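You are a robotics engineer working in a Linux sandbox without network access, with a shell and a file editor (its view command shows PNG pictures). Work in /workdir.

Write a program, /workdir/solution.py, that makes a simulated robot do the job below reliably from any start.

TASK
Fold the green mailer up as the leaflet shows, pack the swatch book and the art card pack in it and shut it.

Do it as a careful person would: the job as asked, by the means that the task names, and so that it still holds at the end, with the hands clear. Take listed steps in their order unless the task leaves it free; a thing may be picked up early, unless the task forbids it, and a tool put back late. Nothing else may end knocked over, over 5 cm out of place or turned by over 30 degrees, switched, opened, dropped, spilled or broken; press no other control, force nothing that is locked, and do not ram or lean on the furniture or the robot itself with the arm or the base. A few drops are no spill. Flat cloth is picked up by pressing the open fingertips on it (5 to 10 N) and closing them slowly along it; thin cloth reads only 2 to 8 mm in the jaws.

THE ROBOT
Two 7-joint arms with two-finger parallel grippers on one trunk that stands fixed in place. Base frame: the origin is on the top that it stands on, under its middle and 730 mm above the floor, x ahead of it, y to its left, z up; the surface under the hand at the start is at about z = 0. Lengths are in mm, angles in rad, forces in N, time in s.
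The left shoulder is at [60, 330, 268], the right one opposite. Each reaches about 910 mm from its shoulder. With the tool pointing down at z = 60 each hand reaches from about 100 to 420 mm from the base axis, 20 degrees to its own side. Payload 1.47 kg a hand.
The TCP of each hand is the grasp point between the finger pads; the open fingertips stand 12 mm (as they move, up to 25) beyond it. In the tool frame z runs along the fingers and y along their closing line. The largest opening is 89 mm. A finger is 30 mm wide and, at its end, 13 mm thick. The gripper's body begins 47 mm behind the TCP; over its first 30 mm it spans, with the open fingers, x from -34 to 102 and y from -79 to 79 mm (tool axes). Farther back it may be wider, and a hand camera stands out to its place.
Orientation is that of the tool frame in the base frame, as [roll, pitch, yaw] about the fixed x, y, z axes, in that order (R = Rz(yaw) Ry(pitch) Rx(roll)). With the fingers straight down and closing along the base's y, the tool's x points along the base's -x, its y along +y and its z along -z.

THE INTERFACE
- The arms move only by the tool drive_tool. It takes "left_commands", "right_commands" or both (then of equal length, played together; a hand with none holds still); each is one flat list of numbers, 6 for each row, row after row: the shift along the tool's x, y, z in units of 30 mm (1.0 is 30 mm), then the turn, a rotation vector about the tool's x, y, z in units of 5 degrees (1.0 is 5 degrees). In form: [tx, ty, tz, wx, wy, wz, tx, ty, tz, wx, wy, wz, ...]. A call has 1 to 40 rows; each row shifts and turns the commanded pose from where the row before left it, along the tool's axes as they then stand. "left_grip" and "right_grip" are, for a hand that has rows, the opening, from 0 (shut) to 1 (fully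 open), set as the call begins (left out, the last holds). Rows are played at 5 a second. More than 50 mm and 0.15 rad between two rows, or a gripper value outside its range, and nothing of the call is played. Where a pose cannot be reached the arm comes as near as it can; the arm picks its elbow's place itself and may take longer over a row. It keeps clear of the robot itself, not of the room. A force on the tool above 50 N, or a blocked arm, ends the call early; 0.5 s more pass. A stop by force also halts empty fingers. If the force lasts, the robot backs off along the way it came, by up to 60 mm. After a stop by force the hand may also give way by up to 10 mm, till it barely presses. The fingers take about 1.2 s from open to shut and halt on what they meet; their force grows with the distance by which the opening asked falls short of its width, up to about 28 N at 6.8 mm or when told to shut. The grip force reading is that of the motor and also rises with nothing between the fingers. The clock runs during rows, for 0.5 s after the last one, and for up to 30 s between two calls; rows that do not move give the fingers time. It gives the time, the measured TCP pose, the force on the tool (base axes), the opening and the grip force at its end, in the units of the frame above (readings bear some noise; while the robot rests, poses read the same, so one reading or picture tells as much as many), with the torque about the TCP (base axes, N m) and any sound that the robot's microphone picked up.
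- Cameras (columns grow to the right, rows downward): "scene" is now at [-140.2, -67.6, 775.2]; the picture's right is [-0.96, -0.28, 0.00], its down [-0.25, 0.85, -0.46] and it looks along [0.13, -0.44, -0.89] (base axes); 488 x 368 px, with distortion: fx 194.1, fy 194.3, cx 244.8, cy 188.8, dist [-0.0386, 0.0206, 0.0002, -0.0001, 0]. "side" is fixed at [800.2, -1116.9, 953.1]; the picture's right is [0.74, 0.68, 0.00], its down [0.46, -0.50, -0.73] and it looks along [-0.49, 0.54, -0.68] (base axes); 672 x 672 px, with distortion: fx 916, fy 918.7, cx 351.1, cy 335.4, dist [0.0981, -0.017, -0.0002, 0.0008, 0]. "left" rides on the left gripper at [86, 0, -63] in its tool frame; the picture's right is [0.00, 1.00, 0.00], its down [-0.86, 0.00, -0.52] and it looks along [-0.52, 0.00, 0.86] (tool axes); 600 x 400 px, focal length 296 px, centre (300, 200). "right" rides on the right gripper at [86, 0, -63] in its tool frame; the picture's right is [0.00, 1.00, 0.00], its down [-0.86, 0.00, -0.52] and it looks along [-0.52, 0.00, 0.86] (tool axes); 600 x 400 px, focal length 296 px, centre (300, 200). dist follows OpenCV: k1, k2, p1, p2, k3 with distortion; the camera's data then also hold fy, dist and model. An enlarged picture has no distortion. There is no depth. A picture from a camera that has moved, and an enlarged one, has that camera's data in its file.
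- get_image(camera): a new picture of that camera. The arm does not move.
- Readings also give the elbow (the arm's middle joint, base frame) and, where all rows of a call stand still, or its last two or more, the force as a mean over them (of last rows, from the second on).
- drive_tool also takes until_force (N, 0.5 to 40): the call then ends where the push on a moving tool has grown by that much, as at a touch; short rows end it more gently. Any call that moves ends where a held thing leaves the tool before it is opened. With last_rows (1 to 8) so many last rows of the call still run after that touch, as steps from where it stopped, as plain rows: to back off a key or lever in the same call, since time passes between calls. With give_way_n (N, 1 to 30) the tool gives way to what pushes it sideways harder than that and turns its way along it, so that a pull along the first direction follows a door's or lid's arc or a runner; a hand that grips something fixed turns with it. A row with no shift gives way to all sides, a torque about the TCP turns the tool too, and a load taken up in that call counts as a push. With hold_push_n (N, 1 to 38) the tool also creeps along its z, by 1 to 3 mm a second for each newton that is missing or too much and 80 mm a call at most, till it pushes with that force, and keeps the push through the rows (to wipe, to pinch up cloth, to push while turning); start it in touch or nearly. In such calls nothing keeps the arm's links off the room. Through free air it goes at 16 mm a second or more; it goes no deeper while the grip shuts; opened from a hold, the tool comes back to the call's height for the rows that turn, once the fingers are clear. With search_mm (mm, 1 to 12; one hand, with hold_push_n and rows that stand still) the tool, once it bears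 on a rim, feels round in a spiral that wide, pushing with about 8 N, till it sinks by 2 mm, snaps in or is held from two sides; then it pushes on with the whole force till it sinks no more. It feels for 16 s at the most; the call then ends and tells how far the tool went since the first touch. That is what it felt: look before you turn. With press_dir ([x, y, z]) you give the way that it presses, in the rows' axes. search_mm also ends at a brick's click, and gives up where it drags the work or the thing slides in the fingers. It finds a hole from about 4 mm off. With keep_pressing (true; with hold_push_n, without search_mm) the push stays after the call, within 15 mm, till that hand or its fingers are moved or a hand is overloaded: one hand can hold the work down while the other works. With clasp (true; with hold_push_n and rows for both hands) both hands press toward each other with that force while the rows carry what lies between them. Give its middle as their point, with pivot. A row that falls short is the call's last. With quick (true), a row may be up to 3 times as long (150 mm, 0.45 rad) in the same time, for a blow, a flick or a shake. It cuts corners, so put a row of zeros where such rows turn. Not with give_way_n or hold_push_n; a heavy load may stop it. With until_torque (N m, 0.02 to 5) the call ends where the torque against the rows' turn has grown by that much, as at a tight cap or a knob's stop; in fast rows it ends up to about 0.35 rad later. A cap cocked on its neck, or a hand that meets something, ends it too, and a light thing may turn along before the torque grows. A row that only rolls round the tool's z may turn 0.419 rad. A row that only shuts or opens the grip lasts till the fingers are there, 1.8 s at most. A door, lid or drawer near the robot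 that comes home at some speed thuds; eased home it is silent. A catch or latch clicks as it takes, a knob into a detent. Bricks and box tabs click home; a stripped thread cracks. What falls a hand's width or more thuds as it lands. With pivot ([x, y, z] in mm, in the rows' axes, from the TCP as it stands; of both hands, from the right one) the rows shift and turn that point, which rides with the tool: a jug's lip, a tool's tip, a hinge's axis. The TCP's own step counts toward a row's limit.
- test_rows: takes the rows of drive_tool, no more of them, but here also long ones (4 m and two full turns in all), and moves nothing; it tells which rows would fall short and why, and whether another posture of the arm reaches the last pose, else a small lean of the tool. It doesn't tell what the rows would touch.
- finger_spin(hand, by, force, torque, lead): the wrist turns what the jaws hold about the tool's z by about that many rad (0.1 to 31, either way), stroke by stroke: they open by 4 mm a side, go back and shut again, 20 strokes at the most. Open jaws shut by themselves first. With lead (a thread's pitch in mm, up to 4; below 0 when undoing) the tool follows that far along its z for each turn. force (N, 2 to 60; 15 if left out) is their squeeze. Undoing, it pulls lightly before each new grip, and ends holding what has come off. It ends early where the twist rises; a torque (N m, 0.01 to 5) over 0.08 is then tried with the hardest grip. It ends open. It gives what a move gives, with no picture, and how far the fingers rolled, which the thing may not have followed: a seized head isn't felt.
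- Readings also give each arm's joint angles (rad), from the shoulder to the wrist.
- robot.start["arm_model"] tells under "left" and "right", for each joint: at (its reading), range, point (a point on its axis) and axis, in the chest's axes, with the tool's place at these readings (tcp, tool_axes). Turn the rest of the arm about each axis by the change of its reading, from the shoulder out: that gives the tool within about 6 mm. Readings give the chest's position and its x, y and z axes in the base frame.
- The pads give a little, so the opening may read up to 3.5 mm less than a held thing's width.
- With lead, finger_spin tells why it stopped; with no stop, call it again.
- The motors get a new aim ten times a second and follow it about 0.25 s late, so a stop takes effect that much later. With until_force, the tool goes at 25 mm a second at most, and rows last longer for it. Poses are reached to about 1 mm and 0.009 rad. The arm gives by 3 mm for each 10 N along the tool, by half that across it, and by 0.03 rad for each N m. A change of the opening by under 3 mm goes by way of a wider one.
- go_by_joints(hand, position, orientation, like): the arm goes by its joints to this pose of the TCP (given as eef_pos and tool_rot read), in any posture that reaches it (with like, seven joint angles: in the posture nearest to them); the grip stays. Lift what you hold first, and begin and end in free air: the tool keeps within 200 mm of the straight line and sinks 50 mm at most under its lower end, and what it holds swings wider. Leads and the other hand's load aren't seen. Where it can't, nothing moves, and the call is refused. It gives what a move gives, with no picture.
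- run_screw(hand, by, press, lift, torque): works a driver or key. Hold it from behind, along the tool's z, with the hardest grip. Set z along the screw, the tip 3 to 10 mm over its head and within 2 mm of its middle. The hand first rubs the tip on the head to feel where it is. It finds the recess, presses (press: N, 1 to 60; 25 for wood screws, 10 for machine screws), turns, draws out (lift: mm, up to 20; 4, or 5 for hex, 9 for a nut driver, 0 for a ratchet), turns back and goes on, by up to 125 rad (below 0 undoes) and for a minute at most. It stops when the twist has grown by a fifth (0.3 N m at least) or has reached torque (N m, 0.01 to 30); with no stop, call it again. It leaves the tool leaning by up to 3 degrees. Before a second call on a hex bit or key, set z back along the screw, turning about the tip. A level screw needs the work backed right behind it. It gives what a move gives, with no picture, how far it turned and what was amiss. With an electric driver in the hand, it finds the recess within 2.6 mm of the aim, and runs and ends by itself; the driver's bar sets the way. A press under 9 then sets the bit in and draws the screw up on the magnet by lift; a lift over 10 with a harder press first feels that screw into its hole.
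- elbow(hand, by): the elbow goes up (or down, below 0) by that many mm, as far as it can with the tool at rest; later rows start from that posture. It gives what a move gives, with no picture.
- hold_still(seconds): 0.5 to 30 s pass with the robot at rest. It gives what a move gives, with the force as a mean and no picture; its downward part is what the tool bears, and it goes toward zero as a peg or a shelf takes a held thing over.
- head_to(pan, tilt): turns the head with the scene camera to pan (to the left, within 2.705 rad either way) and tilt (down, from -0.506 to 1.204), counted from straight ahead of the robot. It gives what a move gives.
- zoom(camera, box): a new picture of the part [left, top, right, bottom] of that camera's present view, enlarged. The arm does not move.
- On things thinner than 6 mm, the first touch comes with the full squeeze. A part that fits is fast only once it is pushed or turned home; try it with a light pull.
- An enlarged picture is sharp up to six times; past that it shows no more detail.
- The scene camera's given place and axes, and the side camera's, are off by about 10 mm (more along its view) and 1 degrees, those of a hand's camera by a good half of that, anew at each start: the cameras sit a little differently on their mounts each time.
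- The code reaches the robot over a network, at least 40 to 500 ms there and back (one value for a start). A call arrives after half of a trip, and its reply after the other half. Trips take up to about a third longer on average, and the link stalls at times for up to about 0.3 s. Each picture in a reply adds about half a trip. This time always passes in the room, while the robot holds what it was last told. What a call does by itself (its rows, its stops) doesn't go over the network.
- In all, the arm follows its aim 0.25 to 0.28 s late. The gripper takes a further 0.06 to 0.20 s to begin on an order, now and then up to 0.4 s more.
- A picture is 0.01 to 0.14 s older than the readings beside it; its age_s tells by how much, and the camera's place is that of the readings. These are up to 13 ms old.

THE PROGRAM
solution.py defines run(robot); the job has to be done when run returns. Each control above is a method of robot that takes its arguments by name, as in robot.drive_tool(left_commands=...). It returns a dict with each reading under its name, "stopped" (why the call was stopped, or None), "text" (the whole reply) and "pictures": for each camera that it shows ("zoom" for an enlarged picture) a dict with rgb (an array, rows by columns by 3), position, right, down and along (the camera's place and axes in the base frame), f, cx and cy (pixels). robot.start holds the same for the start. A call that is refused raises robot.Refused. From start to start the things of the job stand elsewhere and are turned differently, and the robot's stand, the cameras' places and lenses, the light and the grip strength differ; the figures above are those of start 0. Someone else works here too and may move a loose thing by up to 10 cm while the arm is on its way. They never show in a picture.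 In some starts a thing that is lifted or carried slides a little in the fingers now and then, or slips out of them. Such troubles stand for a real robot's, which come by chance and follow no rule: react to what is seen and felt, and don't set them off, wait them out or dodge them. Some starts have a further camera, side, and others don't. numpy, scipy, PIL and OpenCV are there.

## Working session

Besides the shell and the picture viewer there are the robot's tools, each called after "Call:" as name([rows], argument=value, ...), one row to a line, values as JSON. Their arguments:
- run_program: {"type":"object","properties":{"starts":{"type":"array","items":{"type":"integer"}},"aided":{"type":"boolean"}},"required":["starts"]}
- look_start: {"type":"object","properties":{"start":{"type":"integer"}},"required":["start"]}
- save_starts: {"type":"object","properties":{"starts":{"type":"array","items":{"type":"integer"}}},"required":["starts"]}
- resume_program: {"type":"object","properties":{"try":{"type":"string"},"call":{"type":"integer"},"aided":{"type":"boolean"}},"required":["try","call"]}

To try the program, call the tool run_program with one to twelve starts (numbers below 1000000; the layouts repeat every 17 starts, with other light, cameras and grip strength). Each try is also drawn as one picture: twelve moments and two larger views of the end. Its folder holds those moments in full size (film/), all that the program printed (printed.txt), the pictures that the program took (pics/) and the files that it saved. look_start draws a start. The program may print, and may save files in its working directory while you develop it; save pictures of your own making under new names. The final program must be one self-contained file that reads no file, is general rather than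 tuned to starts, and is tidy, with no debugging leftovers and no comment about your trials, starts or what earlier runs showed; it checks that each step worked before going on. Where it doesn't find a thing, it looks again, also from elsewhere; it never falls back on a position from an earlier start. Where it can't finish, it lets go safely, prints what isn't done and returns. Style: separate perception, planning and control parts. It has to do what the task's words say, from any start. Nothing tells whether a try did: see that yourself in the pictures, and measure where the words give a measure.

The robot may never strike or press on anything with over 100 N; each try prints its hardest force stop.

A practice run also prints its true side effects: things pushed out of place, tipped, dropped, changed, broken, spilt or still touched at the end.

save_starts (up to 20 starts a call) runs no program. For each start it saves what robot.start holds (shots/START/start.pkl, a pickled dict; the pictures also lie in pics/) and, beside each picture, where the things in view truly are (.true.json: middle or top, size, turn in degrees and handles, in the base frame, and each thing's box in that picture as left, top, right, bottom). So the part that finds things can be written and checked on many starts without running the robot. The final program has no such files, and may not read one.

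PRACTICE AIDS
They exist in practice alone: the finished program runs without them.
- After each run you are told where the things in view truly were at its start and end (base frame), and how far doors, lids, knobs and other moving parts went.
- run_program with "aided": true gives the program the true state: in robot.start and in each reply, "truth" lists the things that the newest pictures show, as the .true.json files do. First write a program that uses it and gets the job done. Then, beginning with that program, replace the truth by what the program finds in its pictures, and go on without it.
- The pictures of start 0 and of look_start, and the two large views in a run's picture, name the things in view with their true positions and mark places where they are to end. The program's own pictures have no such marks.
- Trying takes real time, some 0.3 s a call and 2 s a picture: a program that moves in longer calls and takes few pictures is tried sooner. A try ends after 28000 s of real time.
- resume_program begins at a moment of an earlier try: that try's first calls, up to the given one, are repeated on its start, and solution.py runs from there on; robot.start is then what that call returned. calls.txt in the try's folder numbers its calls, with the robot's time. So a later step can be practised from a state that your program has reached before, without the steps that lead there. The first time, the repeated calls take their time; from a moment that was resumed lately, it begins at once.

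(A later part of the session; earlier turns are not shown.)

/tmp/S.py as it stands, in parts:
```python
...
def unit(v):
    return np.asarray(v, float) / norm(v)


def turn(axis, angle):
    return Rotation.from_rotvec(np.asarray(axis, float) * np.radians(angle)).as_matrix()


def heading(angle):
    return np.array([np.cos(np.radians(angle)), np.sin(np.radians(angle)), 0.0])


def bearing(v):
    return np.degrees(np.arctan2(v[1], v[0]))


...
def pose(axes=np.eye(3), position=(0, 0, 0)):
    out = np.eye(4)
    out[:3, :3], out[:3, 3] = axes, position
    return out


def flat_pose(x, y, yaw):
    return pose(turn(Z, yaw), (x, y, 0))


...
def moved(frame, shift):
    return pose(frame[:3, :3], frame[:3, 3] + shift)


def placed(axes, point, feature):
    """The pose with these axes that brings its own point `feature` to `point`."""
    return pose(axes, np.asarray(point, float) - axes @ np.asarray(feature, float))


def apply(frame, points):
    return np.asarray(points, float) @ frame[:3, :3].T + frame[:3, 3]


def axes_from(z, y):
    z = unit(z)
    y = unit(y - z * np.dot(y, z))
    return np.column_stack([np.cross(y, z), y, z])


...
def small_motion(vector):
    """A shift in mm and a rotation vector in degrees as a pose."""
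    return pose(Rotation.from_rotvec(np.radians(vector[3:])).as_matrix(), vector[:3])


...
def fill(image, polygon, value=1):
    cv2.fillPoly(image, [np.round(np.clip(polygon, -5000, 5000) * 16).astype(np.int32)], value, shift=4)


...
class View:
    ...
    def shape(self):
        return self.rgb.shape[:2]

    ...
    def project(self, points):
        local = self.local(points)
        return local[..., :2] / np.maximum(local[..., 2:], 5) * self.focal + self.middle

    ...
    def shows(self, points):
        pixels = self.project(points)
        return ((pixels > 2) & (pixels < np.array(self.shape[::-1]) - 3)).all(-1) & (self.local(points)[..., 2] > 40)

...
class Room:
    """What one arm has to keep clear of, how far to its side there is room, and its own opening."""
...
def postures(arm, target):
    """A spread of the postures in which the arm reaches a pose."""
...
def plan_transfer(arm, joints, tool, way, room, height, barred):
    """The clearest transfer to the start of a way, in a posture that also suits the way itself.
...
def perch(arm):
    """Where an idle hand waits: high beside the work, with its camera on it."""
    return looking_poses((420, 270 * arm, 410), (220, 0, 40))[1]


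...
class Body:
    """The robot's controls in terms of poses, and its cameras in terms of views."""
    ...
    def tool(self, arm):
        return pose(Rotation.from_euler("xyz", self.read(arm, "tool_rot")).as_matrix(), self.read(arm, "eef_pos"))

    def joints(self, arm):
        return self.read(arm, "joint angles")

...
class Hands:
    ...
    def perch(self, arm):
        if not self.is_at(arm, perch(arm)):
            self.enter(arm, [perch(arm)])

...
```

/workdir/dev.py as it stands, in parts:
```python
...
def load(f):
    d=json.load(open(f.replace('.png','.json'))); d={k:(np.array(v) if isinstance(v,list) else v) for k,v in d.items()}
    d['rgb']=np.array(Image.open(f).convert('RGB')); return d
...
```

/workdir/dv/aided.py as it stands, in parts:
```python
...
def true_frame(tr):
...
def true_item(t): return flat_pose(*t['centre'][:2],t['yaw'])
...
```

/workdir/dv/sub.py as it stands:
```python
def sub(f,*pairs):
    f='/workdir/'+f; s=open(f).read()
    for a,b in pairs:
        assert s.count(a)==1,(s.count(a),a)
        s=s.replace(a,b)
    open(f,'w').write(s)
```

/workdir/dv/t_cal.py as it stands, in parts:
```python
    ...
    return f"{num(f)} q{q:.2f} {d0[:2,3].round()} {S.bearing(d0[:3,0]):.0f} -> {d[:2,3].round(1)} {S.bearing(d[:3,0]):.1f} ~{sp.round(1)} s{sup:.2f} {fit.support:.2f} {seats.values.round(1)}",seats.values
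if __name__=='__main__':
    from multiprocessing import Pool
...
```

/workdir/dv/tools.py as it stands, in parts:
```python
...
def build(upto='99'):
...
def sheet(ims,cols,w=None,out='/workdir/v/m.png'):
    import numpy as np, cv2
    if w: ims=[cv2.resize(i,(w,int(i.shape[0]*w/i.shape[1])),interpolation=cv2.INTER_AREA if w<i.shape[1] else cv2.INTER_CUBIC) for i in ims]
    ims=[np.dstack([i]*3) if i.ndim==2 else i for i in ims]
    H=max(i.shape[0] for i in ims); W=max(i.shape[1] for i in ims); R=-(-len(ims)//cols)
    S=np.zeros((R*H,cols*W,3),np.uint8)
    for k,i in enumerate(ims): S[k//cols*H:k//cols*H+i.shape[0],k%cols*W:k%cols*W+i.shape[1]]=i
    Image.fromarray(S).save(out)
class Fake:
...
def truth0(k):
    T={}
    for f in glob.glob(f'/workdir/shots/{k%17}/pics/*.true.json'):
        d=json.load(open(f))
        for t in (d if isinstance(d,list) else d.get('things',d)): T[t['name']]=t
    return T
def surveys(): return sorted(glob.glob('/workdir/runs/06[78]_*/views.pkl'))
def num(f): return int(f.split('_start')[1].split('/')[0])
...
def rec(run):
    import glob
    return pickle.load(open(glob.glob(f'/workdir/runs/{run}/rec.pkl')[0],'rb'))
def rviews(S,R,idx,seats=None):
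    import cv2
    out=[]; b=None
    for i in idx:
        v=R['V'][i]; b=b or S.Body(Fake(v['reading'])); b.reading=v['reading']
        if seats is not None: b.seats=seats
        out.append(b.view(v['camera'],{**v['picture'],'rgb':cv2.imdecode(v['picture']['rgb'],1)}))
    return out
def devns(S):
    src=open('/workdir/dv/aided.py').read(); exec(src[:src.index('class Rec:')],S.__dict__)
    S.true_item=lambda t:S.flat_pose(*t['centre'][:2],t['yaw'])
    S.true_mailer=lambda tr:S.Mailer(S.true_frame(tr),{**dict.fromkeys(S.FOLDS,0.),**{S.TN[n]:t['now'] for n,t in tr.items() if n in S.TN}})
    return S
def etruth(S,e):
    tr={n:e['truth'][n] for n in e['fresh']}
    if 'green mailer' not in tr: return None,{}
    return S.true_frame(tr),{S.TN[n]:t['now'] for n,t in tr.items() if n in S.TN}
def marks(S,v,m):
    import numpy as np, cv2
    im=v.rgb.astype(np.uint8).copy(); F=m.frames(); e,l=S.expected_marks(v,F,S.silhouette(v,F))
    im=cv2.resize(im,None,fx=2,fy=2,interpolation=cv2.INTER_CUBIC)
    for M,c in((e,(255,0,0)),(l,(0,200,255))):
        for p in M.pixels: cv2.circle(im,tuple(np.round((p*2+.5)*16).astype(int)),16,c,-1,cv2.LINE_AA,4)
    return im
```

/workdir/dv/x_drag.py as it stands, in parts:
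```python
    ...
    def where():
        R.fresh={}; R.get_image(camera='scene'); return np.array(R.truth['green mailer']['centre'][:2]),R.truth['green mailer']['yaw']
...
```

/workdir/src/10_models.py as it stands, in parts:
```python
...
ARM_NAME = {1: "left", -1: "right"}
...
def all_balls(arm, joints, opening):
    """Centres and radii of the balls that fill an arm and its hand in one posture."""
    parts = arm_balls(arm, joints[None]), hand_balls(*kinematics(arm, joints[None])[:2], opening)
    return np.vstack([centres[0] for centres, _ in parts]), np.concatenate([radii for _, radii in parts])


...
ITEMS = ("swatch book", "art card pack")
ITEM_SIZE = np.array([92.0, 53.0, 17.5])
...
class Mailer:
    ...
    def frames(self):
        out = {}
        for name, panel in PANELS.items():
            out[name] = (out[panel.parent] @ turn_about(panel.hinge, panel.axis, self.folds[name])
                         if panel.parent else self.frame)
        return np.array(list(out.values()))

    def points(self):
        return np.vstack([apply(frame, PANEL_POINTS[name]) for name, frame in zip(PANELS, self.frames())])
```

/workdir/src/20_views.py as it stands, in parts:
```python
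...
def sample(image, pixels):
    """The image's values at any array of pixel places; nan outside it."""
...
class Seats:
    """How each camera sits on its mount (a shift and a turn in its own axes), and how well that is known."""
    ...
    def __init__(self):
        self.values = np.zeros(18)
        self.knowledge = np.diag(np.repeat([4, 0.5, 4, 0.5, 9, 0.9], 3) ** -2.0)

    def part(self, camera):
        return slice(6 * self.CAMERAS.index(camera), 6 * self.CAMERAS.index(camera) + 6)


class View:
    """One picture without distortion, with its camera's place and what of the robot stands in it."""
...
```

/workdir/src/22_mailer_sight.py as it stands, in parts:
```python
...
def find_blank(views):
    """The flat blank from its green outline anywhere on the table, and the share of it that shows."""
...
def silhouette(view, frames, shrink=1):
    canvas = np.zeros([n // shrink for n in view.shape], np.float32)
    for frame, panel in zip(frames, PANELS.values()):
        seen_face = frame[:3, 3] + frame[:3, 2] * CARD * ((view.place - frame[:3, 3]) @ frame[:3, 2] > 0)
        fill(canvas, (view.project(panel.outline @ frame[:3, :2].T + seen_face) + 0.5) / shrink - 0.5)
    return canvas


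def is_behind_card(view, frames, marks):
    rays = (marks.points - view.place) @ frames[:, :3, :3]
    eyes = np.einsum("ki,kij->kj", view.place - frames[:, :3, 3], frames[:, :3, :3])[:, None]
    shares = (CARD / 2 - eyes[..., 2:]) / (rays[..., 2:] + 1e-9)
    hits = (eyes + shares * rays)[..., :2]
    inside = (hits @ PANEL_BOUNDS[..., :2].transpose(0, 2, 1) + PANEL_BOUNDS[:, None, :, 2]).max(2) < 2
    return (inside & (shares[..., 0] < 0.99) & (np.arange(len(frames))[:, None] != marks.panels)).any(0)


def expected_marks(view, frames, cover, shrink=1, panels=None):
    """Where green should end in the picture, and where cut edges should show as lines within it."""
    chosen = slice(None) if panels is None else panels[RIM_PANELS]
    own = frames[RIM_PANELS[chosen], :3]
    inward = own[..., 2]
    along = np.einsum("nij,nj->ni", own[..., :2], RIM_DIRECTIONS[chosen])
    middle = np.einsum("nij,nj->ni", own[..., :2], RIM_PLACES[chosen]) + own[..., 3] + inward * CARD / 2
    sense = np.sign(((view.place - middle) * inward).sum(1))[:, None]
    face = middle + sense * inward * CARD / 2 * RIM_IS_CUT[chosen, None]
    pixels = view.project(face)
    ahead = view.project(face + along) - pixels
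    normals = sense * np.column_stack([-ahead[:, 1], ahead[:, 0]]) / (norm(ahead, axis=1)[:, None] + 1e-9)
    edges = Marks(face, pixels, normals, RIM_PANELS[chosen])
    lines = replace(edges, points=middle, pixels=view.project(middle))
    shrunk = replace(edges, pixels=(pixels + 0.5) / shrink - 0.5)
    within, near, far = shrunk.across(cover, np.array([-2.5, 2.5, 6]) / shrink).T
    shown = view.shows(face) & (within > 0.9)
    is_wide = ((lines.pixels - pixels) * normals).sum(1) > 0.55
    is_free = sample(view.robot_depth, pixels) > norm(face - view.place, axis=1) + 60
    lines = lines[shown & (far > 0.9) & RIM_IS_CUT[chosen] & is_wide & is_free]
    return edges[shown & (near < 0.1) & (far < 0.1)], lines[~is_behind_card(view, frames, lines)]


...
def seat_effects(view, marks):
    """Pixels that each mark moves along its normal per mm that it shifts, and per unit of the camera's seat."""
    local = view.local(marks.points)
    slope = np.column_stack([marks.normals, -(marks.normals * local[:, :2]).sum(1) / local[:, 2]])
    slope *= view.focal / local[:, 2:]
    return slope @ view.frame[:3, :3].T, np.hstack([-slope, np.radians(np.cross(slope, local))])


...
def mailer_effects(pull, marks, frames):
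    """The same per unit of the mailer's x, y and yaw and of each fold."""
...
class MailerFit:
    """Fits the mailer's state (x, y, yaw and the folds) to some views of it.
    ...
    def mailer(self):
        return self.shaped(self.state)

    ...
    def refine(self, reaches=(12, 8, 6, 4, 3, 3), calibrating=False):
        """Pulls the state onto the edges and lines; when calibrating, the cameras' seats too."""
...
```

```bash
cd /workdir && export OMP_NUM_THREADS=1 OPENBLAS_NUM_THREADS=1 && python3 - <<'E'
import sys; sys.path.insert(0,'dv')
from sub import sub
sub('src/20_views.py',("np.diag(np.repeat([4, 0.5, 4, 0.5, 9, 0.9], 3) ** -2.0)","np.diag(np.array(2 * [2.5, 2.5, 6, 0.35, 0.35, 0.35] + [5.5, 5.5, 13, 0.6, 0.6, 0.6]) ** -2)"))
E
cat > /tmp/a.py <<'E'
import sys; sys.path.insert(0,'/workdir/dv')
from tools import *
import numpy as np, cv2
from itertools import product
S=devns(build('59'))
R=rec('076_start6'); e=R['events'][8]; seats=S.Seats(); V=rviews(S,R,e['views'],seats); m=S.Mailer(S.flat_pose(218,0,90)); Fr=m.frames()
def info(v):
    ed,_=S.expected_marks(v,Fr,S.silhouette(v,Fr)); ed=ed[np.linalg.norm(ed.points[:,:2],axis=1)>90]; ed=ed[~(S.sample(v.robot_depth,ed.pixels)<500)]
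    pull,seat=S.seat_effects(v,ed); J=np.hstack([S.mailer_effects(pull,ed,Fr)[:,:3],seat@np.eye(18)[seats.part(v.camera)]])*0.25
    return J.T@J
N0=S.block_diag(np.eye(3)*1e-4,seats.knowledge)+sum(info(v) for v in V)
sd=lambda N:np.sqrt(np.diag(np.linalg.inv(N)))
print(sd(N0))
own=V[1]; fing=rviews(S,R,R['events'][12]['views'])[1].robot_depth; fing=np.where(fing<150,fing,np.inf).astype(np.float32)
def fake(arm,tool):
    ax=np.column_stack([[0,1,0],[-.857,0,-.515],[-.515,0,.857]]); C=tool@S.pose(ax,S.HAND_CAMERA)
    v=S.View(S.ARM_NAME[arm],dict(rgb=np.zeros((400,600,3)),right=C[:3,0],down=C[:3,1],along=C[:3,2],position=C[:3,3],f=296,cx=300,cy=200),seats,([],[]),[]); v.robot_depth=fing; return v
out=[]
P=S.perch(1); q=S.postures(1,P); q=q[np.argmin(np.abs(q[:,2]))]; Q=S.postures(-1,S.perch(-1)); Q=Q[np.argmin(np.abs(Q[:,2]))]
room=S.Room(*S.all_balls(-1,Q,89),m.points(),465,89); print(q,Q)
for cam in product((200,260,330),(60,140),(300,380)):
  for yaw in range(0,360,60):
    view=S.unit(np.array([220,0,0])-cam); y=S.unit(np.cross(view,S.heading(yaw))); tool=S.placed(S.axes_from(S.turn(y,22)@view,y),cam,S.HAND_CAMERA)
    mir=np.diag([1,-1,1,1])@tool@np.diag([1,-1,1,1])
    s=sd(N0+info(fake(1,tool))+info(fake(-1,mir))); out.append((s[:2].max(),cam,yaw,s[:9],tool))
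out.sort(key=lambda t:t[0])
for o in out[:26]:
    t=S.plan_transfer(1,q,P,[o[4]],room,0,()); print(o[1],o[2],o[3],o[4][:3,3].round(),round(t.margin),t.joints.round(1))
E
python3 /tmp/a.py
```

```text
[2.52 2.83 0.24 2.23 2.04 2.46 0.2  0.23 0.23 2.23 2.04 2.47 0.2  0.23 0.23 4.47 4.4  2.3  0.31 0.31 0.28]
[ 0.2  -0.39 -0.    2.    0.32  1.68  1.15] [ 0.2  -0.39 -0.    2.    0.32  1.68  1.15]
(330, 60, 380) 240 [0.25 0.3  0.22 1.53 1.5  0.79 0.16 0.18 0.21] [330.  95. 279.] 27 [ 0.1 -0.3  0.2  2.2  0.7  1.5 -1.9]
(260, 140, 380) 240 [0.24 0.3  0.21 1.5  1.41 0.79 0.16 0.17 0.2 ] [279. 154. 276.] 26 [-0.1 -0.6  0.2  2.6  0.8  1.6 -2.3]
(260, 60, 380) 240 [0.25 0.3  0.22 1.51 1.44 0.76 0.16 0.18 0.21] [278.  94. 281.] 26 [ 0.1 -0.6  0.3  2.5  0.7  1.5 -2. ]
(200, 140, 380) 240 [0.24 0.3  0.21 1.5  1.38 0.79 0.15 0.18 0.2 ] [234. 154. 280.] 23 [-0.2 -1.   0.2  2.7  0.8  1.7 -2.3]
(200, 60, 380) 240 [0.25 0.3  0.22 1.51 1.41 0.76 0.16 0.18 0.21] [233.  94. 285.] 26 [-0.1 -0.9  0.4  2.6  0.8  1.5 -2. ]
(260, 60, 380) 180 [0.29 0.31 0.22 1.56 1.3  0.76 0.15 0.18 0.21] [306.  45. 285.] 26 [ 0.4 -0.1  0.2  2.   0.4  1.6 -2.7]
(200, 60, 380) 180 [0.28 0.31 0.22 1.55 1.3  0.75 0.15 0.18 0.21] [261.  46. 293.] 26 [ 0.4 -0.4  0.3  2.2  0.4  1.5 -2.6]
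(330, 60, 380) 180 [0.29 0.31 0.21 1.58 1.31 0.78 0.15 0.18 0.21] [359.  44. 279.] 26 [ 0.3  0.2  0.2  1.7  0.4  1.8 -2.7]
(330, 140, 380) 240 [0.24 0.31 0.21 1.51 1.48 0.83 0.16 0.17 0.2 ] [330. 155. 274.] 27 [-0.  -0.3  0.1  2.3  0.7  1.6 -2.2]
(330, 140, 300) 240 [0.26 0.31 0.2  1.3  1.28 0.69 0.15 0.16 0.19] [324. 147. 194.] 26 [-0.  -0.1  0.1  2.5  0.8  1.5 -2.3]
(260, 140, 300) 240 [0.26 0.31 0.2  1.28 1.19 0.63 0.14 0.16 0.2 ] [277. 145. 195.] 26 [-0.1 -0.5  0.2  2.7  0.9  1.4 -2.5]
(200, 60, 300) 180 [0.3  0.31 0.21 1.36 1.03 0.56 0.13 0.17 0.21] [262.  43. 215.] 25 [ 0.4 -0.3  0.3  2.4  0.5  1.2 -2.7]
(260, 140, 380) 180 [0.28 0.31 0.21 1.55 1.29 0.8  0.15 0.18 0.21] [307. 107. 290.] 18 [ 0.3 -0.3  0.1  2.2  0.5  1.6 -2.9]
(330, 60, 300) 180 [0.32 0.32 0.2  1.38 1.06 0.61 0.13 0.17 0.2 ] [352.  40. 198.] 25 [ 0.1  0.3  0.5  1.9  0.4  1.6 -2.7]
(260, 60, 300) 180 [0.31 0.32 0.21 1.36 1.04 0.56 0.13 0.17 0.2 ] [304.  41. 205.] 26 [ 0.5 -0.   0.1  2.2  0.4  1.4 -2.8]
(200, 140, 300) 240 [0.26 0.32 0.19 1.28 1.13 0.62 0.14 0.16 0.2 ] [236. 145. 200.] 25 [-0.  -0.6  0.4  2.8  1.1  1.2 -2.5]
(200, 140, 380) 180 [0.28 0.32 0.21 1.54 1.3  0.81 0.15 0.18 0.21] [261. 110. 298.] 18 [ 0.1 -0.6  0.5  2.5  0.3  1.2 -2.8]
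(330, 140, 380) 180 [0.29 0.32 0.21 1.58 1.32 0.84 0.15 0.18 0.21] [360. 105. 284.] 23 [-0.9  0.1  1.3  1.9  0.4  1.7 -2.9]
(330, 140, 300) 180 [0.31 0.33 0.2  1.39 1.05 0.67 0.13 0.17 0.2 ] [355.  96. 206.] 15 [-1.7 -0.4  1.8  2.   0.8  1.8  2.9]
(260, 140, 300) 180 [0.3  0.34 0.2  1.36 1.03 0.63 0.13 0.17 0.2 ] [305.  99. 212.] 16 [-1.  -0.4  1.1  2.3  0.8  1.7  2.8]
(330, 60, 300) 240 [0.28 0.34 0.22 1.33 1.32 0.68 0.15 0.17 0.2 ] [322.  91. 198.] 27 [ 0.2 -0.1  0.1  2.4  0.7  1.3 -2. ]
(200, 140, 300) 180 [0.29 0.35 0.2  1.36 1.03 0.63 0.13 0.17 0.21] [262. 103. 221.] 16 [-0.6 -0.8  0.8  2.5  1.   1.7  2.9]
(200, 60, 380) 300 [0.3  0.36 0.21 1.43 1.48 0.74 0.16 0.18 0.21] [177.  94. 282.] -90 [ 0.2 -1.4  0.3  2.6  0.7  1.4 -0.6]
(260, 60, 380) 300 [0.31 0.36 0.21 1.44 1.5  0.76 0.16 0.18 0.21] [222.  94. 286.] 23 [ 0.1 -1.1  0.5  2.7  0.9  1.3 -0.8]
(330, 60, 380) 300 [0.31 0.36 0.22 1.45 1.56 0.8  0.17 0.18 0.21] [277.  95. 294.] 25 [ 0.1 -0.8  0.3  2.6  0.7  1.3 -0.8]
(260, 60, 300) 240 [0.28 0.36 0.21 1.32 1.24 0.64 0.15 0.17 0.21] [275.  90. 199.] 26 [-0.1 -0.5  0.5  2.6  0.9  1.3 -2.1]
```

```bash
cd /workdir && export OMP_NUM_THREADS=1 OPENBLAS_NUM_THREADS=1 && cat >> dv/tools.py <<'E'
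def sviews(S,f,seats):
    out=[]; b=None
    for v in pickle.load(open(f,'rb')):
        b=b or S.Body(Fake(v['reading'])); b.reading=v['reading']; b.seats=seats; out.append(b.view(v['camera'],v['picture']))
    return out
def calibrated(S,f,idx=(1,3,5,6,7,8,9)):
    seats=S.Seats(); V=sviews(S,f,seats); V=[V[i] for i in idx]; m,q=S.find_blank(V)
    fit=S.MailerFit(V,m,[15,15,5]+[.01]*16); fit.refine((24,16,12,8,6,4,3,3),True); return V,fit.mailer
E
cat > /tmp/a.py <<'E'
import sys; sys.path.insert(0,'/workdir/dv')
from tools import *
import numpy as np, cv2
S=devns(build('59'))
g=np.stack([*np.meshgrid(np.arange(-70,70,.8),np.arange(45,-45,-.8))],-1); g=np.dstack([g,np.full(g.shape[:2],17.5)])
ims=[]
for f in surveys():
    V,m=calibrated(S,f); T=truth0(num(f))
    for n in S.ITEMS:
        if n not in T: ims+=[np.zeros((113,175,3),np.uint8)]*4; continue
        F=S.true_item(T[n]); c=S.apply(F,(0,0,17.5))
        ok=[v for v in V if v.shows(c) and not S.sample(v.robot_depth,v.project(c[None]))[0]<np.linalg.norm(c-v.place)]
        ok.sort(key=lambda v:-v.focal/np.linalg.norm(c-v.place))
        ims+=[np.nan_to_num(S.sample(v.rgb,v.project(S.apply(F,g)))).astype(np.uint8) for v in ok[:4]]+[np.zeros((113,175,3),np.uint8)]*(4-len(ok[:4]))
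sheet(ims,8)
E
python3 /tmp/a.py
```

```text
(no output)
```

View /workdir/v/m.png

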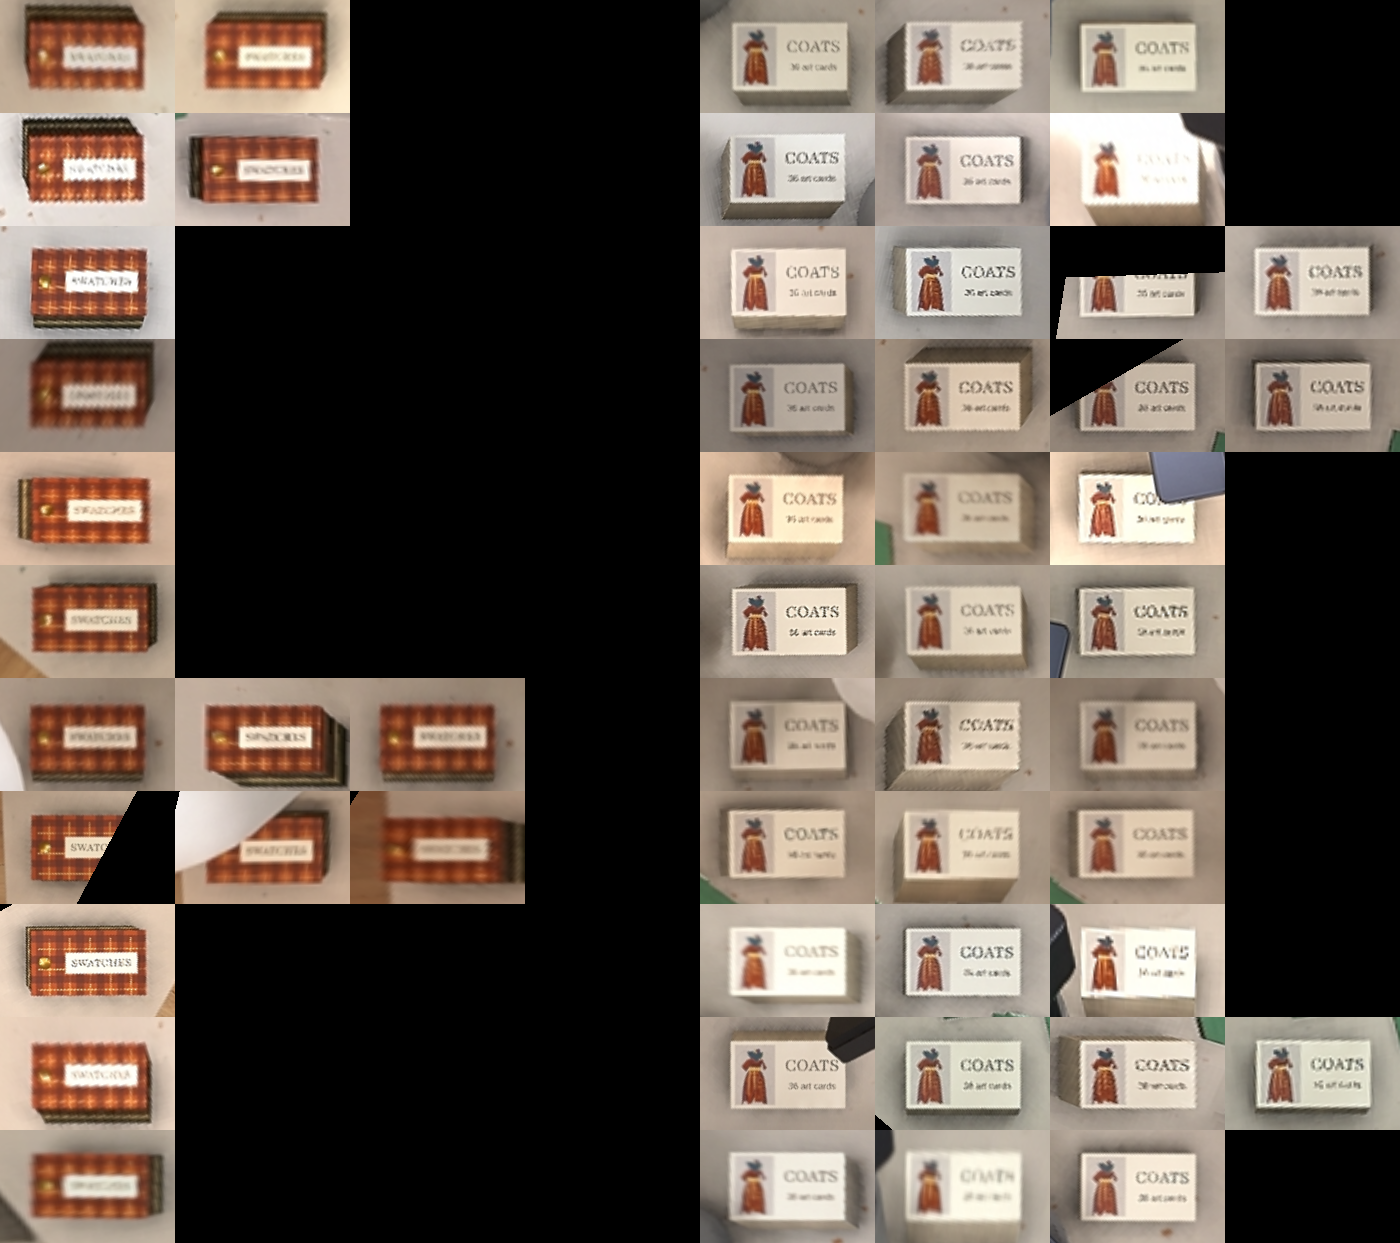

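```bash
cd /workdir && export OMP_NUM_THREADS=1 OPENBLAS_NUM_THREADS=1 && cat >> dv/tools.py <<'E'
def rseats(S,R):
    seats=S.Seats(); e=R['events'][0]; V=rviews(S,R,e['views'],seats); F=S.true_frame({n:e['truth'][n] for n in e['fresh']})
    S.MailerFit(V,S.Mailer(F),[.3,.3,.2]+[.01]*16).refine((24,16,12,8,6,4,3,3),True)
    for e in [e for e in R['events'] if e['kind']=='observe' and e['step'].startswith('bring')][-2:]:
        F,_=etruth(S,e); S.MailerFit(rviews(S,R,e['views'],seats),S.Mailer(F),[.3,.3,.2]+[.01]*16).refine((12,8,6,4,3,3),True)
    return seats
E
cat > /tmp/a.py <<'E'
import sys; sys.path.insert(0,'/workdir/dv')
from tools import *
import numpy as np, cv2
S=devns(build('59'))
g=np.stack([*np.meshgrid(np.arange(-60,60,.2),np.arange(40,-40,-.2))],-1); g=np.dstack([g,np.full(g.shape[:2],17.5)])
acc={n:[] for n in S.ITEMS}; ims=[]
for run in ('076_start6','076_start5','076_start7','076_start15','075_start5','074_start3'):
    R=rec(run); seats=rseats(S,R)
    for i,e in enumerate(R['events']):
        if e['kind']=='item' and e['name'] in e['fresh'] and e['truth'][e['name']]['centre'][2]<11 and R['events'][i+1]['kind']=='item':
            v=rviews(S,R,e['views'],seats)[0]; acc[e['name']].append(S.sample(v.rgb,v.project(S.apply(S.true_item(e['truth'][e['name']]),g))))
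    if run=='076_start5':
        for e in R['events']:
            if e['kind'] in('item','held') and e['step'].startswith('pack the art'): ims.append(rviews(S,R,e['views'],seats)[0].rgb.astype(np.uint8))
for n in S.ITEMS:
    im=np.nanmedian(acc[n],0).astype(np.uint8); print(n,len(acc[n]))
    for x in range(0,600,50): im[:,x]=(0,0,255) if x!=300 else (0,255,0)
    for y in range(0,400,50): im[y]=(0,0,255) if y!=200 else (0,255,0)
    ims.insert(0,im)
sheet(ims,2)
R=rec('076_start0')
for e in R['events']: print(e['kind'],e['call'],[(n[:3],e['truth'][n]['centre'],e['truth'][n]['size'],e['truth'][n]['yaw']) for n in S.ITEMS[1:] if n in e['fresh']])
E
python3 /tmp/a.py; cut -c1-150 runs/076_start0/log.txt | tail -32
```

```text
swatch book 4
art card pack 10
survey 14 [('art', [17.0, -121.0, 9.0], [92.0, 54.0, 17.0], 112.0)]
item 20 [('art', [17.0, -121.0, 9.0], [92.0, 54.0, 17.0], 112.0)]
item 22 [('art', [17.0, -121.0, 9.0], [92.0, 54.0, 17.0], 112.0)]
fail 28 [('art', [253.0, -64.0, 9.0], [92.0, 54.0, 17.0], 143.0)]
observe 39 [('art', [253.0, -64.0, 9.0], [92.0, 54.0, 17.0], 143.0)]
item 44 [('art', [253.0, -64.0, 9.0], [92.0, 54.0, 17.0], 143.0)]
item 46 [('art', [253.0, -64.0, 9.0], [92.0, 54.0, 17.0], 143.0)]
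fail 52 [('art', [253.0, 61.0, 9.0], [92.0, 54.0, 17.0], 156.0)]
1 find the maile go_by l p[359, 188, 381] w89 F[0, 0, 0][0, 0, 0]  
2 find the maile drive r p[226, -394, 276] w89 F[0, 0, 0][0, 0, -1]  
3 find the maile go_by r p[359, -188, 381] w89 F[0, 1, 1][0, 0, 1]  
== 0 @0 find the mailer and th F2 (239,-383,114)  
15 put the things go_by r p[413, -218, 443] w89 F[0, 0, 1][0, 0, 0]  
16 put the things go_by r p[414, -233, 451] w89 F[0, 0, -1][0, 0, 0]  
17 put the things go_by l p[205, 52, 183] w89 F[-1, 0, 0][1, 1, 0]  
18 put the things drive l p[26, -122, 158] w72 F[0, -1, 1][0, -1, 0]  left hand out of reach, approached as far as the arm can: row 9 (row 9: the arm 
19 put the things drive l p[19, -124, 141] w72 F[-1, 0, -1][0, 0, 0]  
21 put the things drive l p[17, -124, 60] w72 F[0, -1, -1][0, 1, 0]  
23 put the things drive l p[18, -123, 30] w72 F[0, 0, 1][0, 0, 0]  
24 put the things drive l p[18, -123, 30] w54 F[0, 0, 1][-1, -1, 1]  
25 put the things drive l p[257, 26, 60] w0 F[0, 1, 0][0, 0, 1] stopped in row 23 (left hand): the held thing left the tool; 
== 1 @14 put the things aside F1 (239,-383,114)  TROUBLE stopped in row 23 (left hand): the held thing left the tool; the commanded pose is now the
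== true (239,-383,114) 
29 put the things drive l p[270, 16, 134] w0 F[0, 0, 1][-1, 0, 0]  
30 put the things drive l p[270, 17, 175] w0 F[0, 0, 1][0, 0, 0]  
31 put the things go_by l p[341, 177, 460] w0 F[0, -1, 1][0, 0, -1]  
32 put the things drive l p[359, 187, 380] w0 F[0, 1, 0][0, 0, 0]  
33 put the things go_by r p[413, -218, 444] w89 F[-1, 0, 0][-1, 0, 0]  
34 put the things go_by r p[359, -188, 381] w89 F[0, 0, 0][0, -1, 0]  
40 put the things go_by l p[413, 218, 444] w0 F[0, 0, 0][0, 0, 0]  
41 put the things go_by l p[414, 232, 450] w0 F[1, 1, 0][0, -1, 1]  
42 put the things go_by r p[252, 28, 156] w89 F[0, 0, 0][0, 0, -1]  
43 put the things drive r p[253, 27, 141] w72 F[0, 0, 0][-1, 0, 0]  
45 put the things drive r p[253, -66, 62] w72 F[-1, 0, 0][-1, 0, -1]  
47 put the things drive r p[253, -65, 32] w72 F[0, 0, 0][1, 0, 0]  
48 put the things drive r p[253, -65, 32] w54 F[0, 0, 1][0, 1, 0]  
49 put the things drive r p[254, 149, 60] w0 F[0, 1, -1][0, 0, 0] stopped in row 15 (right hand): the held thing left the tool 
== 1 @28 put the things aside F1 (239,-383,114)  TROUBLE stopped in row 15 (right hand): the held thing left the tool; the commanded pose is now th
== true (239,-383,114) 
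```

View /workdir/v/m.png

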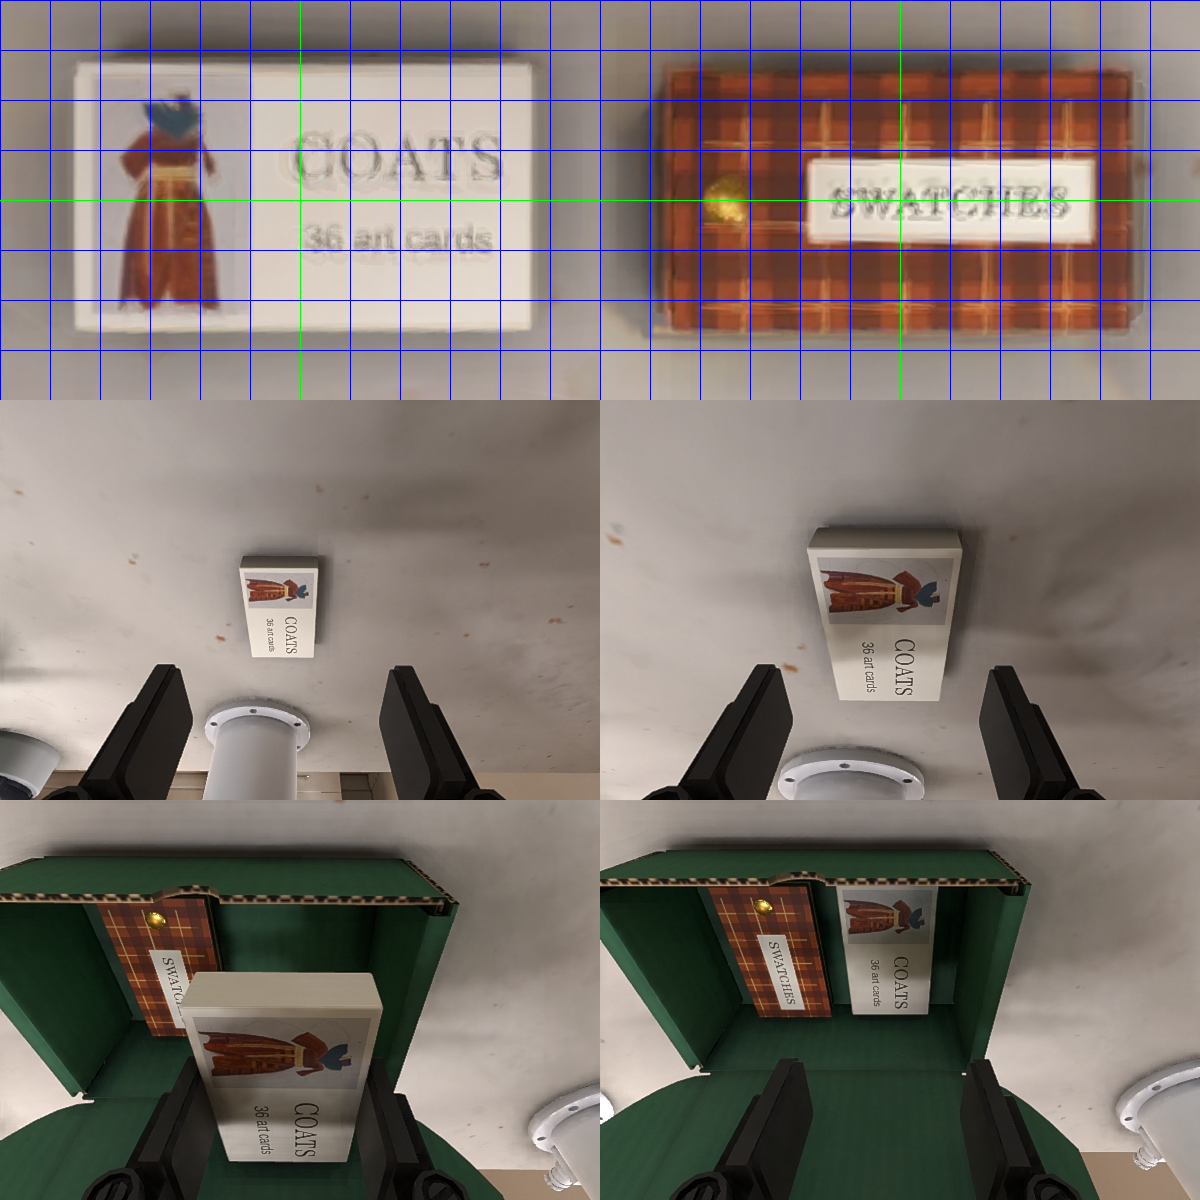

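```bash
cd /workdir && export OMP_NUM_THREADS=1 OPENBLAS_NUM_THREADS=1 && cat > src/24_item_sight.py <<'E'
# ======================================================================================
# Perception: the things that go in it
# ======================================================================================
# Each is known by a sketch of its printed top, which is compared in redness and in shade.

def oblong(x0, x1, y0, y1):
    return [(x0, y0), (x1, y0), (x1, y1), (x0, y1)]


PRINTS = {
    "swatch book": [((125, 55, 35), oblong(-46, 46, -26, 26)), ((215, 205, 195), oblong(-18.5, 39, -8.3, 8.3)),
                    ((175, 165, 158), oblong(-14, 34, -3.5, 2.5)), ((170, 120, 45), oblong(-38.5, -31.5, -3.5, 3.5))],
    "art card pack": [((215, 205, 195), oblong(-46, 46, -27, 27)), ((175, 165, 162), oblong(-42, -10, -23.5, 24)),
                      ((180, 171, 163), oblong(-1, 40, 4, 13)), ((180, 171, 163), oblong(1, 38, -10.5, -5.5)),
                      ((70, 72, 85), [(-32, 20), (-21.5, 21), (-20, 16), (-25, 12), (-30, 15)]),
                      ((120, 58, 42), [(-31, 14), (-20, 12), (-17, 5), (-20.5, 5), (-17.5, -5), (-16, -21.5),
                                       (-36.5, -21.5), (-35, -5), (-31.5, 4.5), (-36, 8)])]}
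TABLE_COLOUR = (160, 153, 146)
PRINT_GRID = np.stack([*np.meshgrid(np.arange(-51.0, 52), np.arange(-32.0, 33)), np.full((65, 103), ITEM_SIZE[2])], -1)
LIKENESS = 0.62


def sketch(name, size, yaw=0, step=1.0):
    """A thing's print as a picture from above, and the share of each pixel that lies on the thing or just beside it."""
    picture = np.full((4 * size[1], 4 * size[0], 4), (*TABLE_COLOUR, 0), np.float32)
    for colour, outline in [(TABLE_COLOUR, oblong(-51, 51, -32, 32))] + PRINTS[name]:
        fill(picture, 4 * np.array(outline) @ turn(Z, yaw)[:2, :2].T / step + 2 * np.array(size) - 0.5, (*colour, 1))
    picture = cv2.resize(picture, size, interpolation=cv2.INTER_AREA)
    return picture[..., :3], picture[..., 3]


def traits(rgb, valid, blur, step=1.0):
    """Redness and local shade of a picture from above, smoothed over its valid part."""
    def smooth(values, width):
        total = cv2.GaussianBlur(np.dstack([np.nan_to_num(values) * valid, valid]), (0, 0), width / step)
        return total[..., 0] / (total[..., 1] + 1e-4)

    light = rgb.sum(-1) + 40
    shade = np.log(light)
    return [smooth(np.maximum(rgb[..., 0] - rgb[..., 1], 0) / light, blur), (smooth(shade, blur) - smooth(shade, 9)) / 4]


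def in_plain_view(view, points, mailer):
    """1 for the points that neither the robot nor the mailer hides, else 0."""
    flat = points.reshape(-1, 3)
    free = view.shows(flat) & (sample(view.robot_depth, view.project(flat)) > norm(flat - view.place, axis=1) + 30)
    if mailer is not None:
        free &= ~is_behind_card(view, mailer.frames(), flat, -1)
    return free.reshape(points.shape[:-1]).astype(np.float32)


def item_candidates(view, name, low, high, height, mailer, count=3, step=4.0):
    """The level poses within bounds in x and y at which the view looks most like a thing."""
    def summed(values, kernel):
        return cv2.filter2D(values, -1, kernel, borderType=cv2.BORDER_CONSTANT)

    xs, ys = (np.arange(low[k] - 50, high[k] + 50, step) for k in (0, 1))
    grid = np.stack([*np.meshgrid(xs, ys), np.full((len(ys), len(xs)), height + ITEM_SIZE[2])], -1)
    valid = in_plain_view(view, grid, mailer)
    if valid.sum() < 100:
        return []
    red, shade = traits(sample(view.rgb, view.project(grid)), valid, 3, step)
    red, shade, scores = red * valid, shade * valid, []
    for yaw in range(0, 360, 15):
        picture, share = sketch(name, (31, 31), yaw, step)
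        own_red, own_shade = traits(picture, share, 3, step)
        own_red, own_shade = (own_red - (own_red * share).sum() / share.sum()) * share, own_shade * share
        area = summed(valid, share) + 1e-3
        mean = summed(red, share) / area
        common = summed(red, own_red) - mean * summed(valid, own_red) + summed(shade, own_shade)
        variance = np.maximum(summed(red ** 2 + shade ** 2, share) - area * mean ** 2, 0)
        scores.append(2 * common / (variance + (own_red ** 2 + own_shade ** 2).sum()))
    best, yaws, found = np.max(scores, 0), 15 * np.argmax(scores, 0), []
    for _ in range(count):
        row, col = np.unravel_index(best.argmax(), best.shape)
        if best[row, col] > 0.3:
            found.append(moved(flat_pose(xs[col], ys[row], yaws[row, col]), height * Z))
        cv2.circle(best, (int(col), int(row)), 6, 0, -1)
    return found


def fit_item(views, name, frame, freedom, mailer):
    """Moves a thing's pose, in these of its six freedoms, to where the views look most like it.

    Gives the pose and the likeness there, which is 1 at best."""
    def standard(values, valid):
        values = (values - (values * valid).sum() / valid.sum()) * valid
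        return values.ravel() / (norm(values) + 1e-9)

    def shifted(change):
        return frame @ small_motion(change @ np.eye(6)[freedom])

    def misses(change):
        points = apply(shifted(change), PRINT_GRID)
        return np.concatenate([standard(seen, valid) - own for view, valid, owns in showing for seen, own in
                               zip(traits(sample(view.rgb, view.project(points)), valid, blur), owns)])

    picture = sketch(name, PRINT_GRID.shape[1::-1])[0]
    for blur in (4, 2, 1.3):
        masks = [(view, in_plain_view(view, apply(frame, PRINT_GRID), mailer)) for view in views]
        showing = [(view, valid, [standard(own, valid) for own in traits(picture, valid, blur)])
                   for view, valid in masks if valid.mean() > 0.5]
        if not showing:
            return frame, 0.0
        for _ in range(3):
            steps = 0.4 * blur * np.eye(len(freedom))
            effects = np.column_stack([misses(step) - misses(-step) for step in steps]) / (0.8 * blur)
            change = np.linalg.solve(effects.T @ effects + 1e-5 * np.eye(len(freedom)), -effects.T @ misses(0 * steps[0]))
            frame = shifted(np.clip(1.2 * change, -1.5 * blur, 1.5 * blur))
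    return frame, 1 - (misses(0 * steps[0]) ** 2).sum() / (4 * len(showing))


LYING, HELD, ANYHOW = [0, 1, 5], [0, 1, 2, 4], [0, 1, 2, 3, 4, 5]


def find_item(views, name, low, high, height=0, mailer=None):
    """The pose of a thing that lies within bounds in x and y, or None."""
    fits = [fit_item([view], name, frame, LYING, mailer) for view in views
            for frame in item_candidates(view, name, low, high, height, mailer)]
    frame, likeness = max(fits, key=lambda fit: fit[1], default=(None, 0))
    return frame if likeness > LIKENESS else None


E
python3 - <<'E'
import sys; sys.path.insert(0,'dv')
from sub import sub
sub('src/22_mailer_sight.py',
("def is_behind_card(view, frames, marks):\n    rays = (marks.points - view.place)","def is_behind_card(view, frames, points, own_panels):\n    rays = (points - view.place)"),
("!= marks.panels)).any(0)","!= own_panels)).any(0)"),
("is_behind_card(view, frames, lines)]","is_behind_card(view, frames, lines.points, lines.panels)]"))
E
cat > dv/t_item.py <<'E'
import sys; sys.path.insert(0,'/workdir/dv')
from tools import *
import numpy as np, cv2
S=devns(build('59'))
def one(f):
    V,m=calibrated(S,f); T=truth0(num(f)); out=[]
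    for n in S.ITEMS:
        t0=time.time(); good=[]; bad=[]; F=S.true_item(T[n]) if n in T else None
        for v in V:
            for c in S.item_candidates(v,n,(-100,-820),(520,820),0,None):
                fr,q=S.fit_item([v],n,c,S.LYING,None)
                d=S.inv(F)@fr if F is not None else np.eye(4)*999
                (good if np.linalg.norm(d[:2,3])<12 and abs(S.bearing(d[:3,0]))<20 else bad).append((round(q,2),v.camera[0],d[:2,3].round(1).tolist(),round(S.bearing(d[:3,0]),1)))
        out.append(f"{num(f)} {n[:3]} {time.time()-t0:.0f}s "+' '.join(f"{g[0]}{g[1]}" for g in sorted(good)[::-1])+f" {max(good,default=(0,0))[2:]} BAD {max(bad,default='')}".replace('np.float64',''))
    return '\n'.join(out)
if __name__=='__main__':
    from multiprocessing import Pool
    with Pool(2) as P: print('\n'.join(P.map(one,surveys())).replace('np.float32',''))
E
python3 dv/t_item.py
```

```text
15 swa 7s 0.75s 0.6700000166893005l ([0.9, 0.9], (-1.2)) BAD ((0.56), 's', [18.2, 0.6], (179.9))
15 art 11s 0.9100000262260437l 0.8799999952316284s 0.8799999952316284r ([0.7, 0.1], (-0.2)) BAD ((0.74), 's', [-360.6, 145.5], (-99.5))
17 swa 7s 0.7900000214576721s 0.6499999761581421r ([-4.3, -0.6], (0.4)) BAD ((0.46), 'r', [-2.0, -33.7], (-0.2))
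17 art 11s 0.8999999761581421r 0.8899999856948853s 0.8799999952316284l ([-0.7, 1.3], (0.5)) BAD ((0.66), 's', [-549.1, 156.5], (101.4))
18 swa 5s 0.800000011920929r ([0.6, -0.0], (0.5)) BAD ((0.44), 'r', [-0.1, 34.4], (3.3))
18 art 9s 0.9300000071525574r 0.9200000166893005l 0.9100000262260437s 0.8899999856948853s ([0.5, 0.3], (0.2)) BAD ((0.66), 'r', [-51.0, -9.3], (-177.6))
19 swa 7s 0.6700000166893005r 0.0s ([0.6, 1.8], (-3.0)) BAD ((0.49), 'r', [17.4, 1.6], (-175.1))
19 art 11s 0.9100000262260437s 0.9100000262260437r 0.8899999856948853l 0.8799999952316284s ([-0.7, -1.3], (-0.5)) BAD ((0.67), 'l', [-53.4, -10.6], (-178.4))
20 swa 7s 0.8700000047683716r 0.7099999785423279r ([1.7, -1.5], (-0.3)) BAD ((0.69), 'r', [21.5, -1.5], (179.7))
20 art 11s 0.9100000262260437l 0.8899999856948853r 0.8700000047683716s ([-1.9, 0.6], (-0.8)) BAD ((0.65), 'l', [-54.0, -4.3], (178.1))
21 swa 7s 0.8299999833106995r ([2.2, 1.9], (-0.1)) BAD ((0.58), 'r', [-11.9, 2.1], (-0.3))
21 art 9s 0.9100000262260437r 0.8899999856948853l ([-0.0, 0.7], (0.1)) BAD ((0.61), 'r', [-52.0, -5.0], (-179.3))
22 swa 8s 0.8399999737739563s 0.8399999737739563s 0.7599999904632568r ([-0.5, -2.5], (0.8)) BAD ((0.63), 'r', [19.3, -3.0], (178.9))
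22 art 11s 0.9399999976158142l 0.9300000071525574s 0.9100000262260437s ([-0.6, -0.8], (-0.3)) BAD ((0.66), 's', [-52.7, -7.0], (178.4))
23 swa 8s 0.9200000166893005r 0.8299999833106995l 0.6399999856948853s ([0.3, 0.1], (1.0)) BAD ((0.69), 'l', [-13.2, -1.7], (-0.4))
23 art 10s 0.8999999761581421s 0.8999999761581421r 0.8899999856948853s ([-1.1, 2.7], (0.3)) BAD ((0.6), 's', [-52.9, -8.2], (-174.6))
24 swa 6s 0.8899999856948853r ([-0.2, -1.5], (0.2)) BAD ((0.66), 'r', [19.1, -1.4], (-179.8))
24 art 8s 0.9200000166893005r 0.8999999761581421l 0.8899999856948853s ([-0.7, -2.0], (-0.4)) BAD ((0.63), 's', [-51.7, -10.8], (-177.6))
25 swa 5s 0.7300000190734863r ([1.8, -2.7], (1.4)) BAD ((0.53), 'r', [19.4, -2.4], (179.7))
25 art 7s 0.9100000262260437l 0.8799999952316284r 0.8700000047683716s 0.8500000238418579s ([-0.2, -1.4], (0.0)) BAD ((0.65), 'r', [-52.0, -12.8], (-173.5))
26 swa 5s 0.8600000143051147r ([1.8, 0.6], (-0.4)) BAD ((0.76), 'r', [17.4, 0.6], (179.8))
26 art 7s 0.9200000166893005r 0.8999999761581421l 0.8700000047683716s ([-0.6, 0.4], (-1.4)) BAD ((0.68), 'r', [-9.2, 14.0], (29.2))
```

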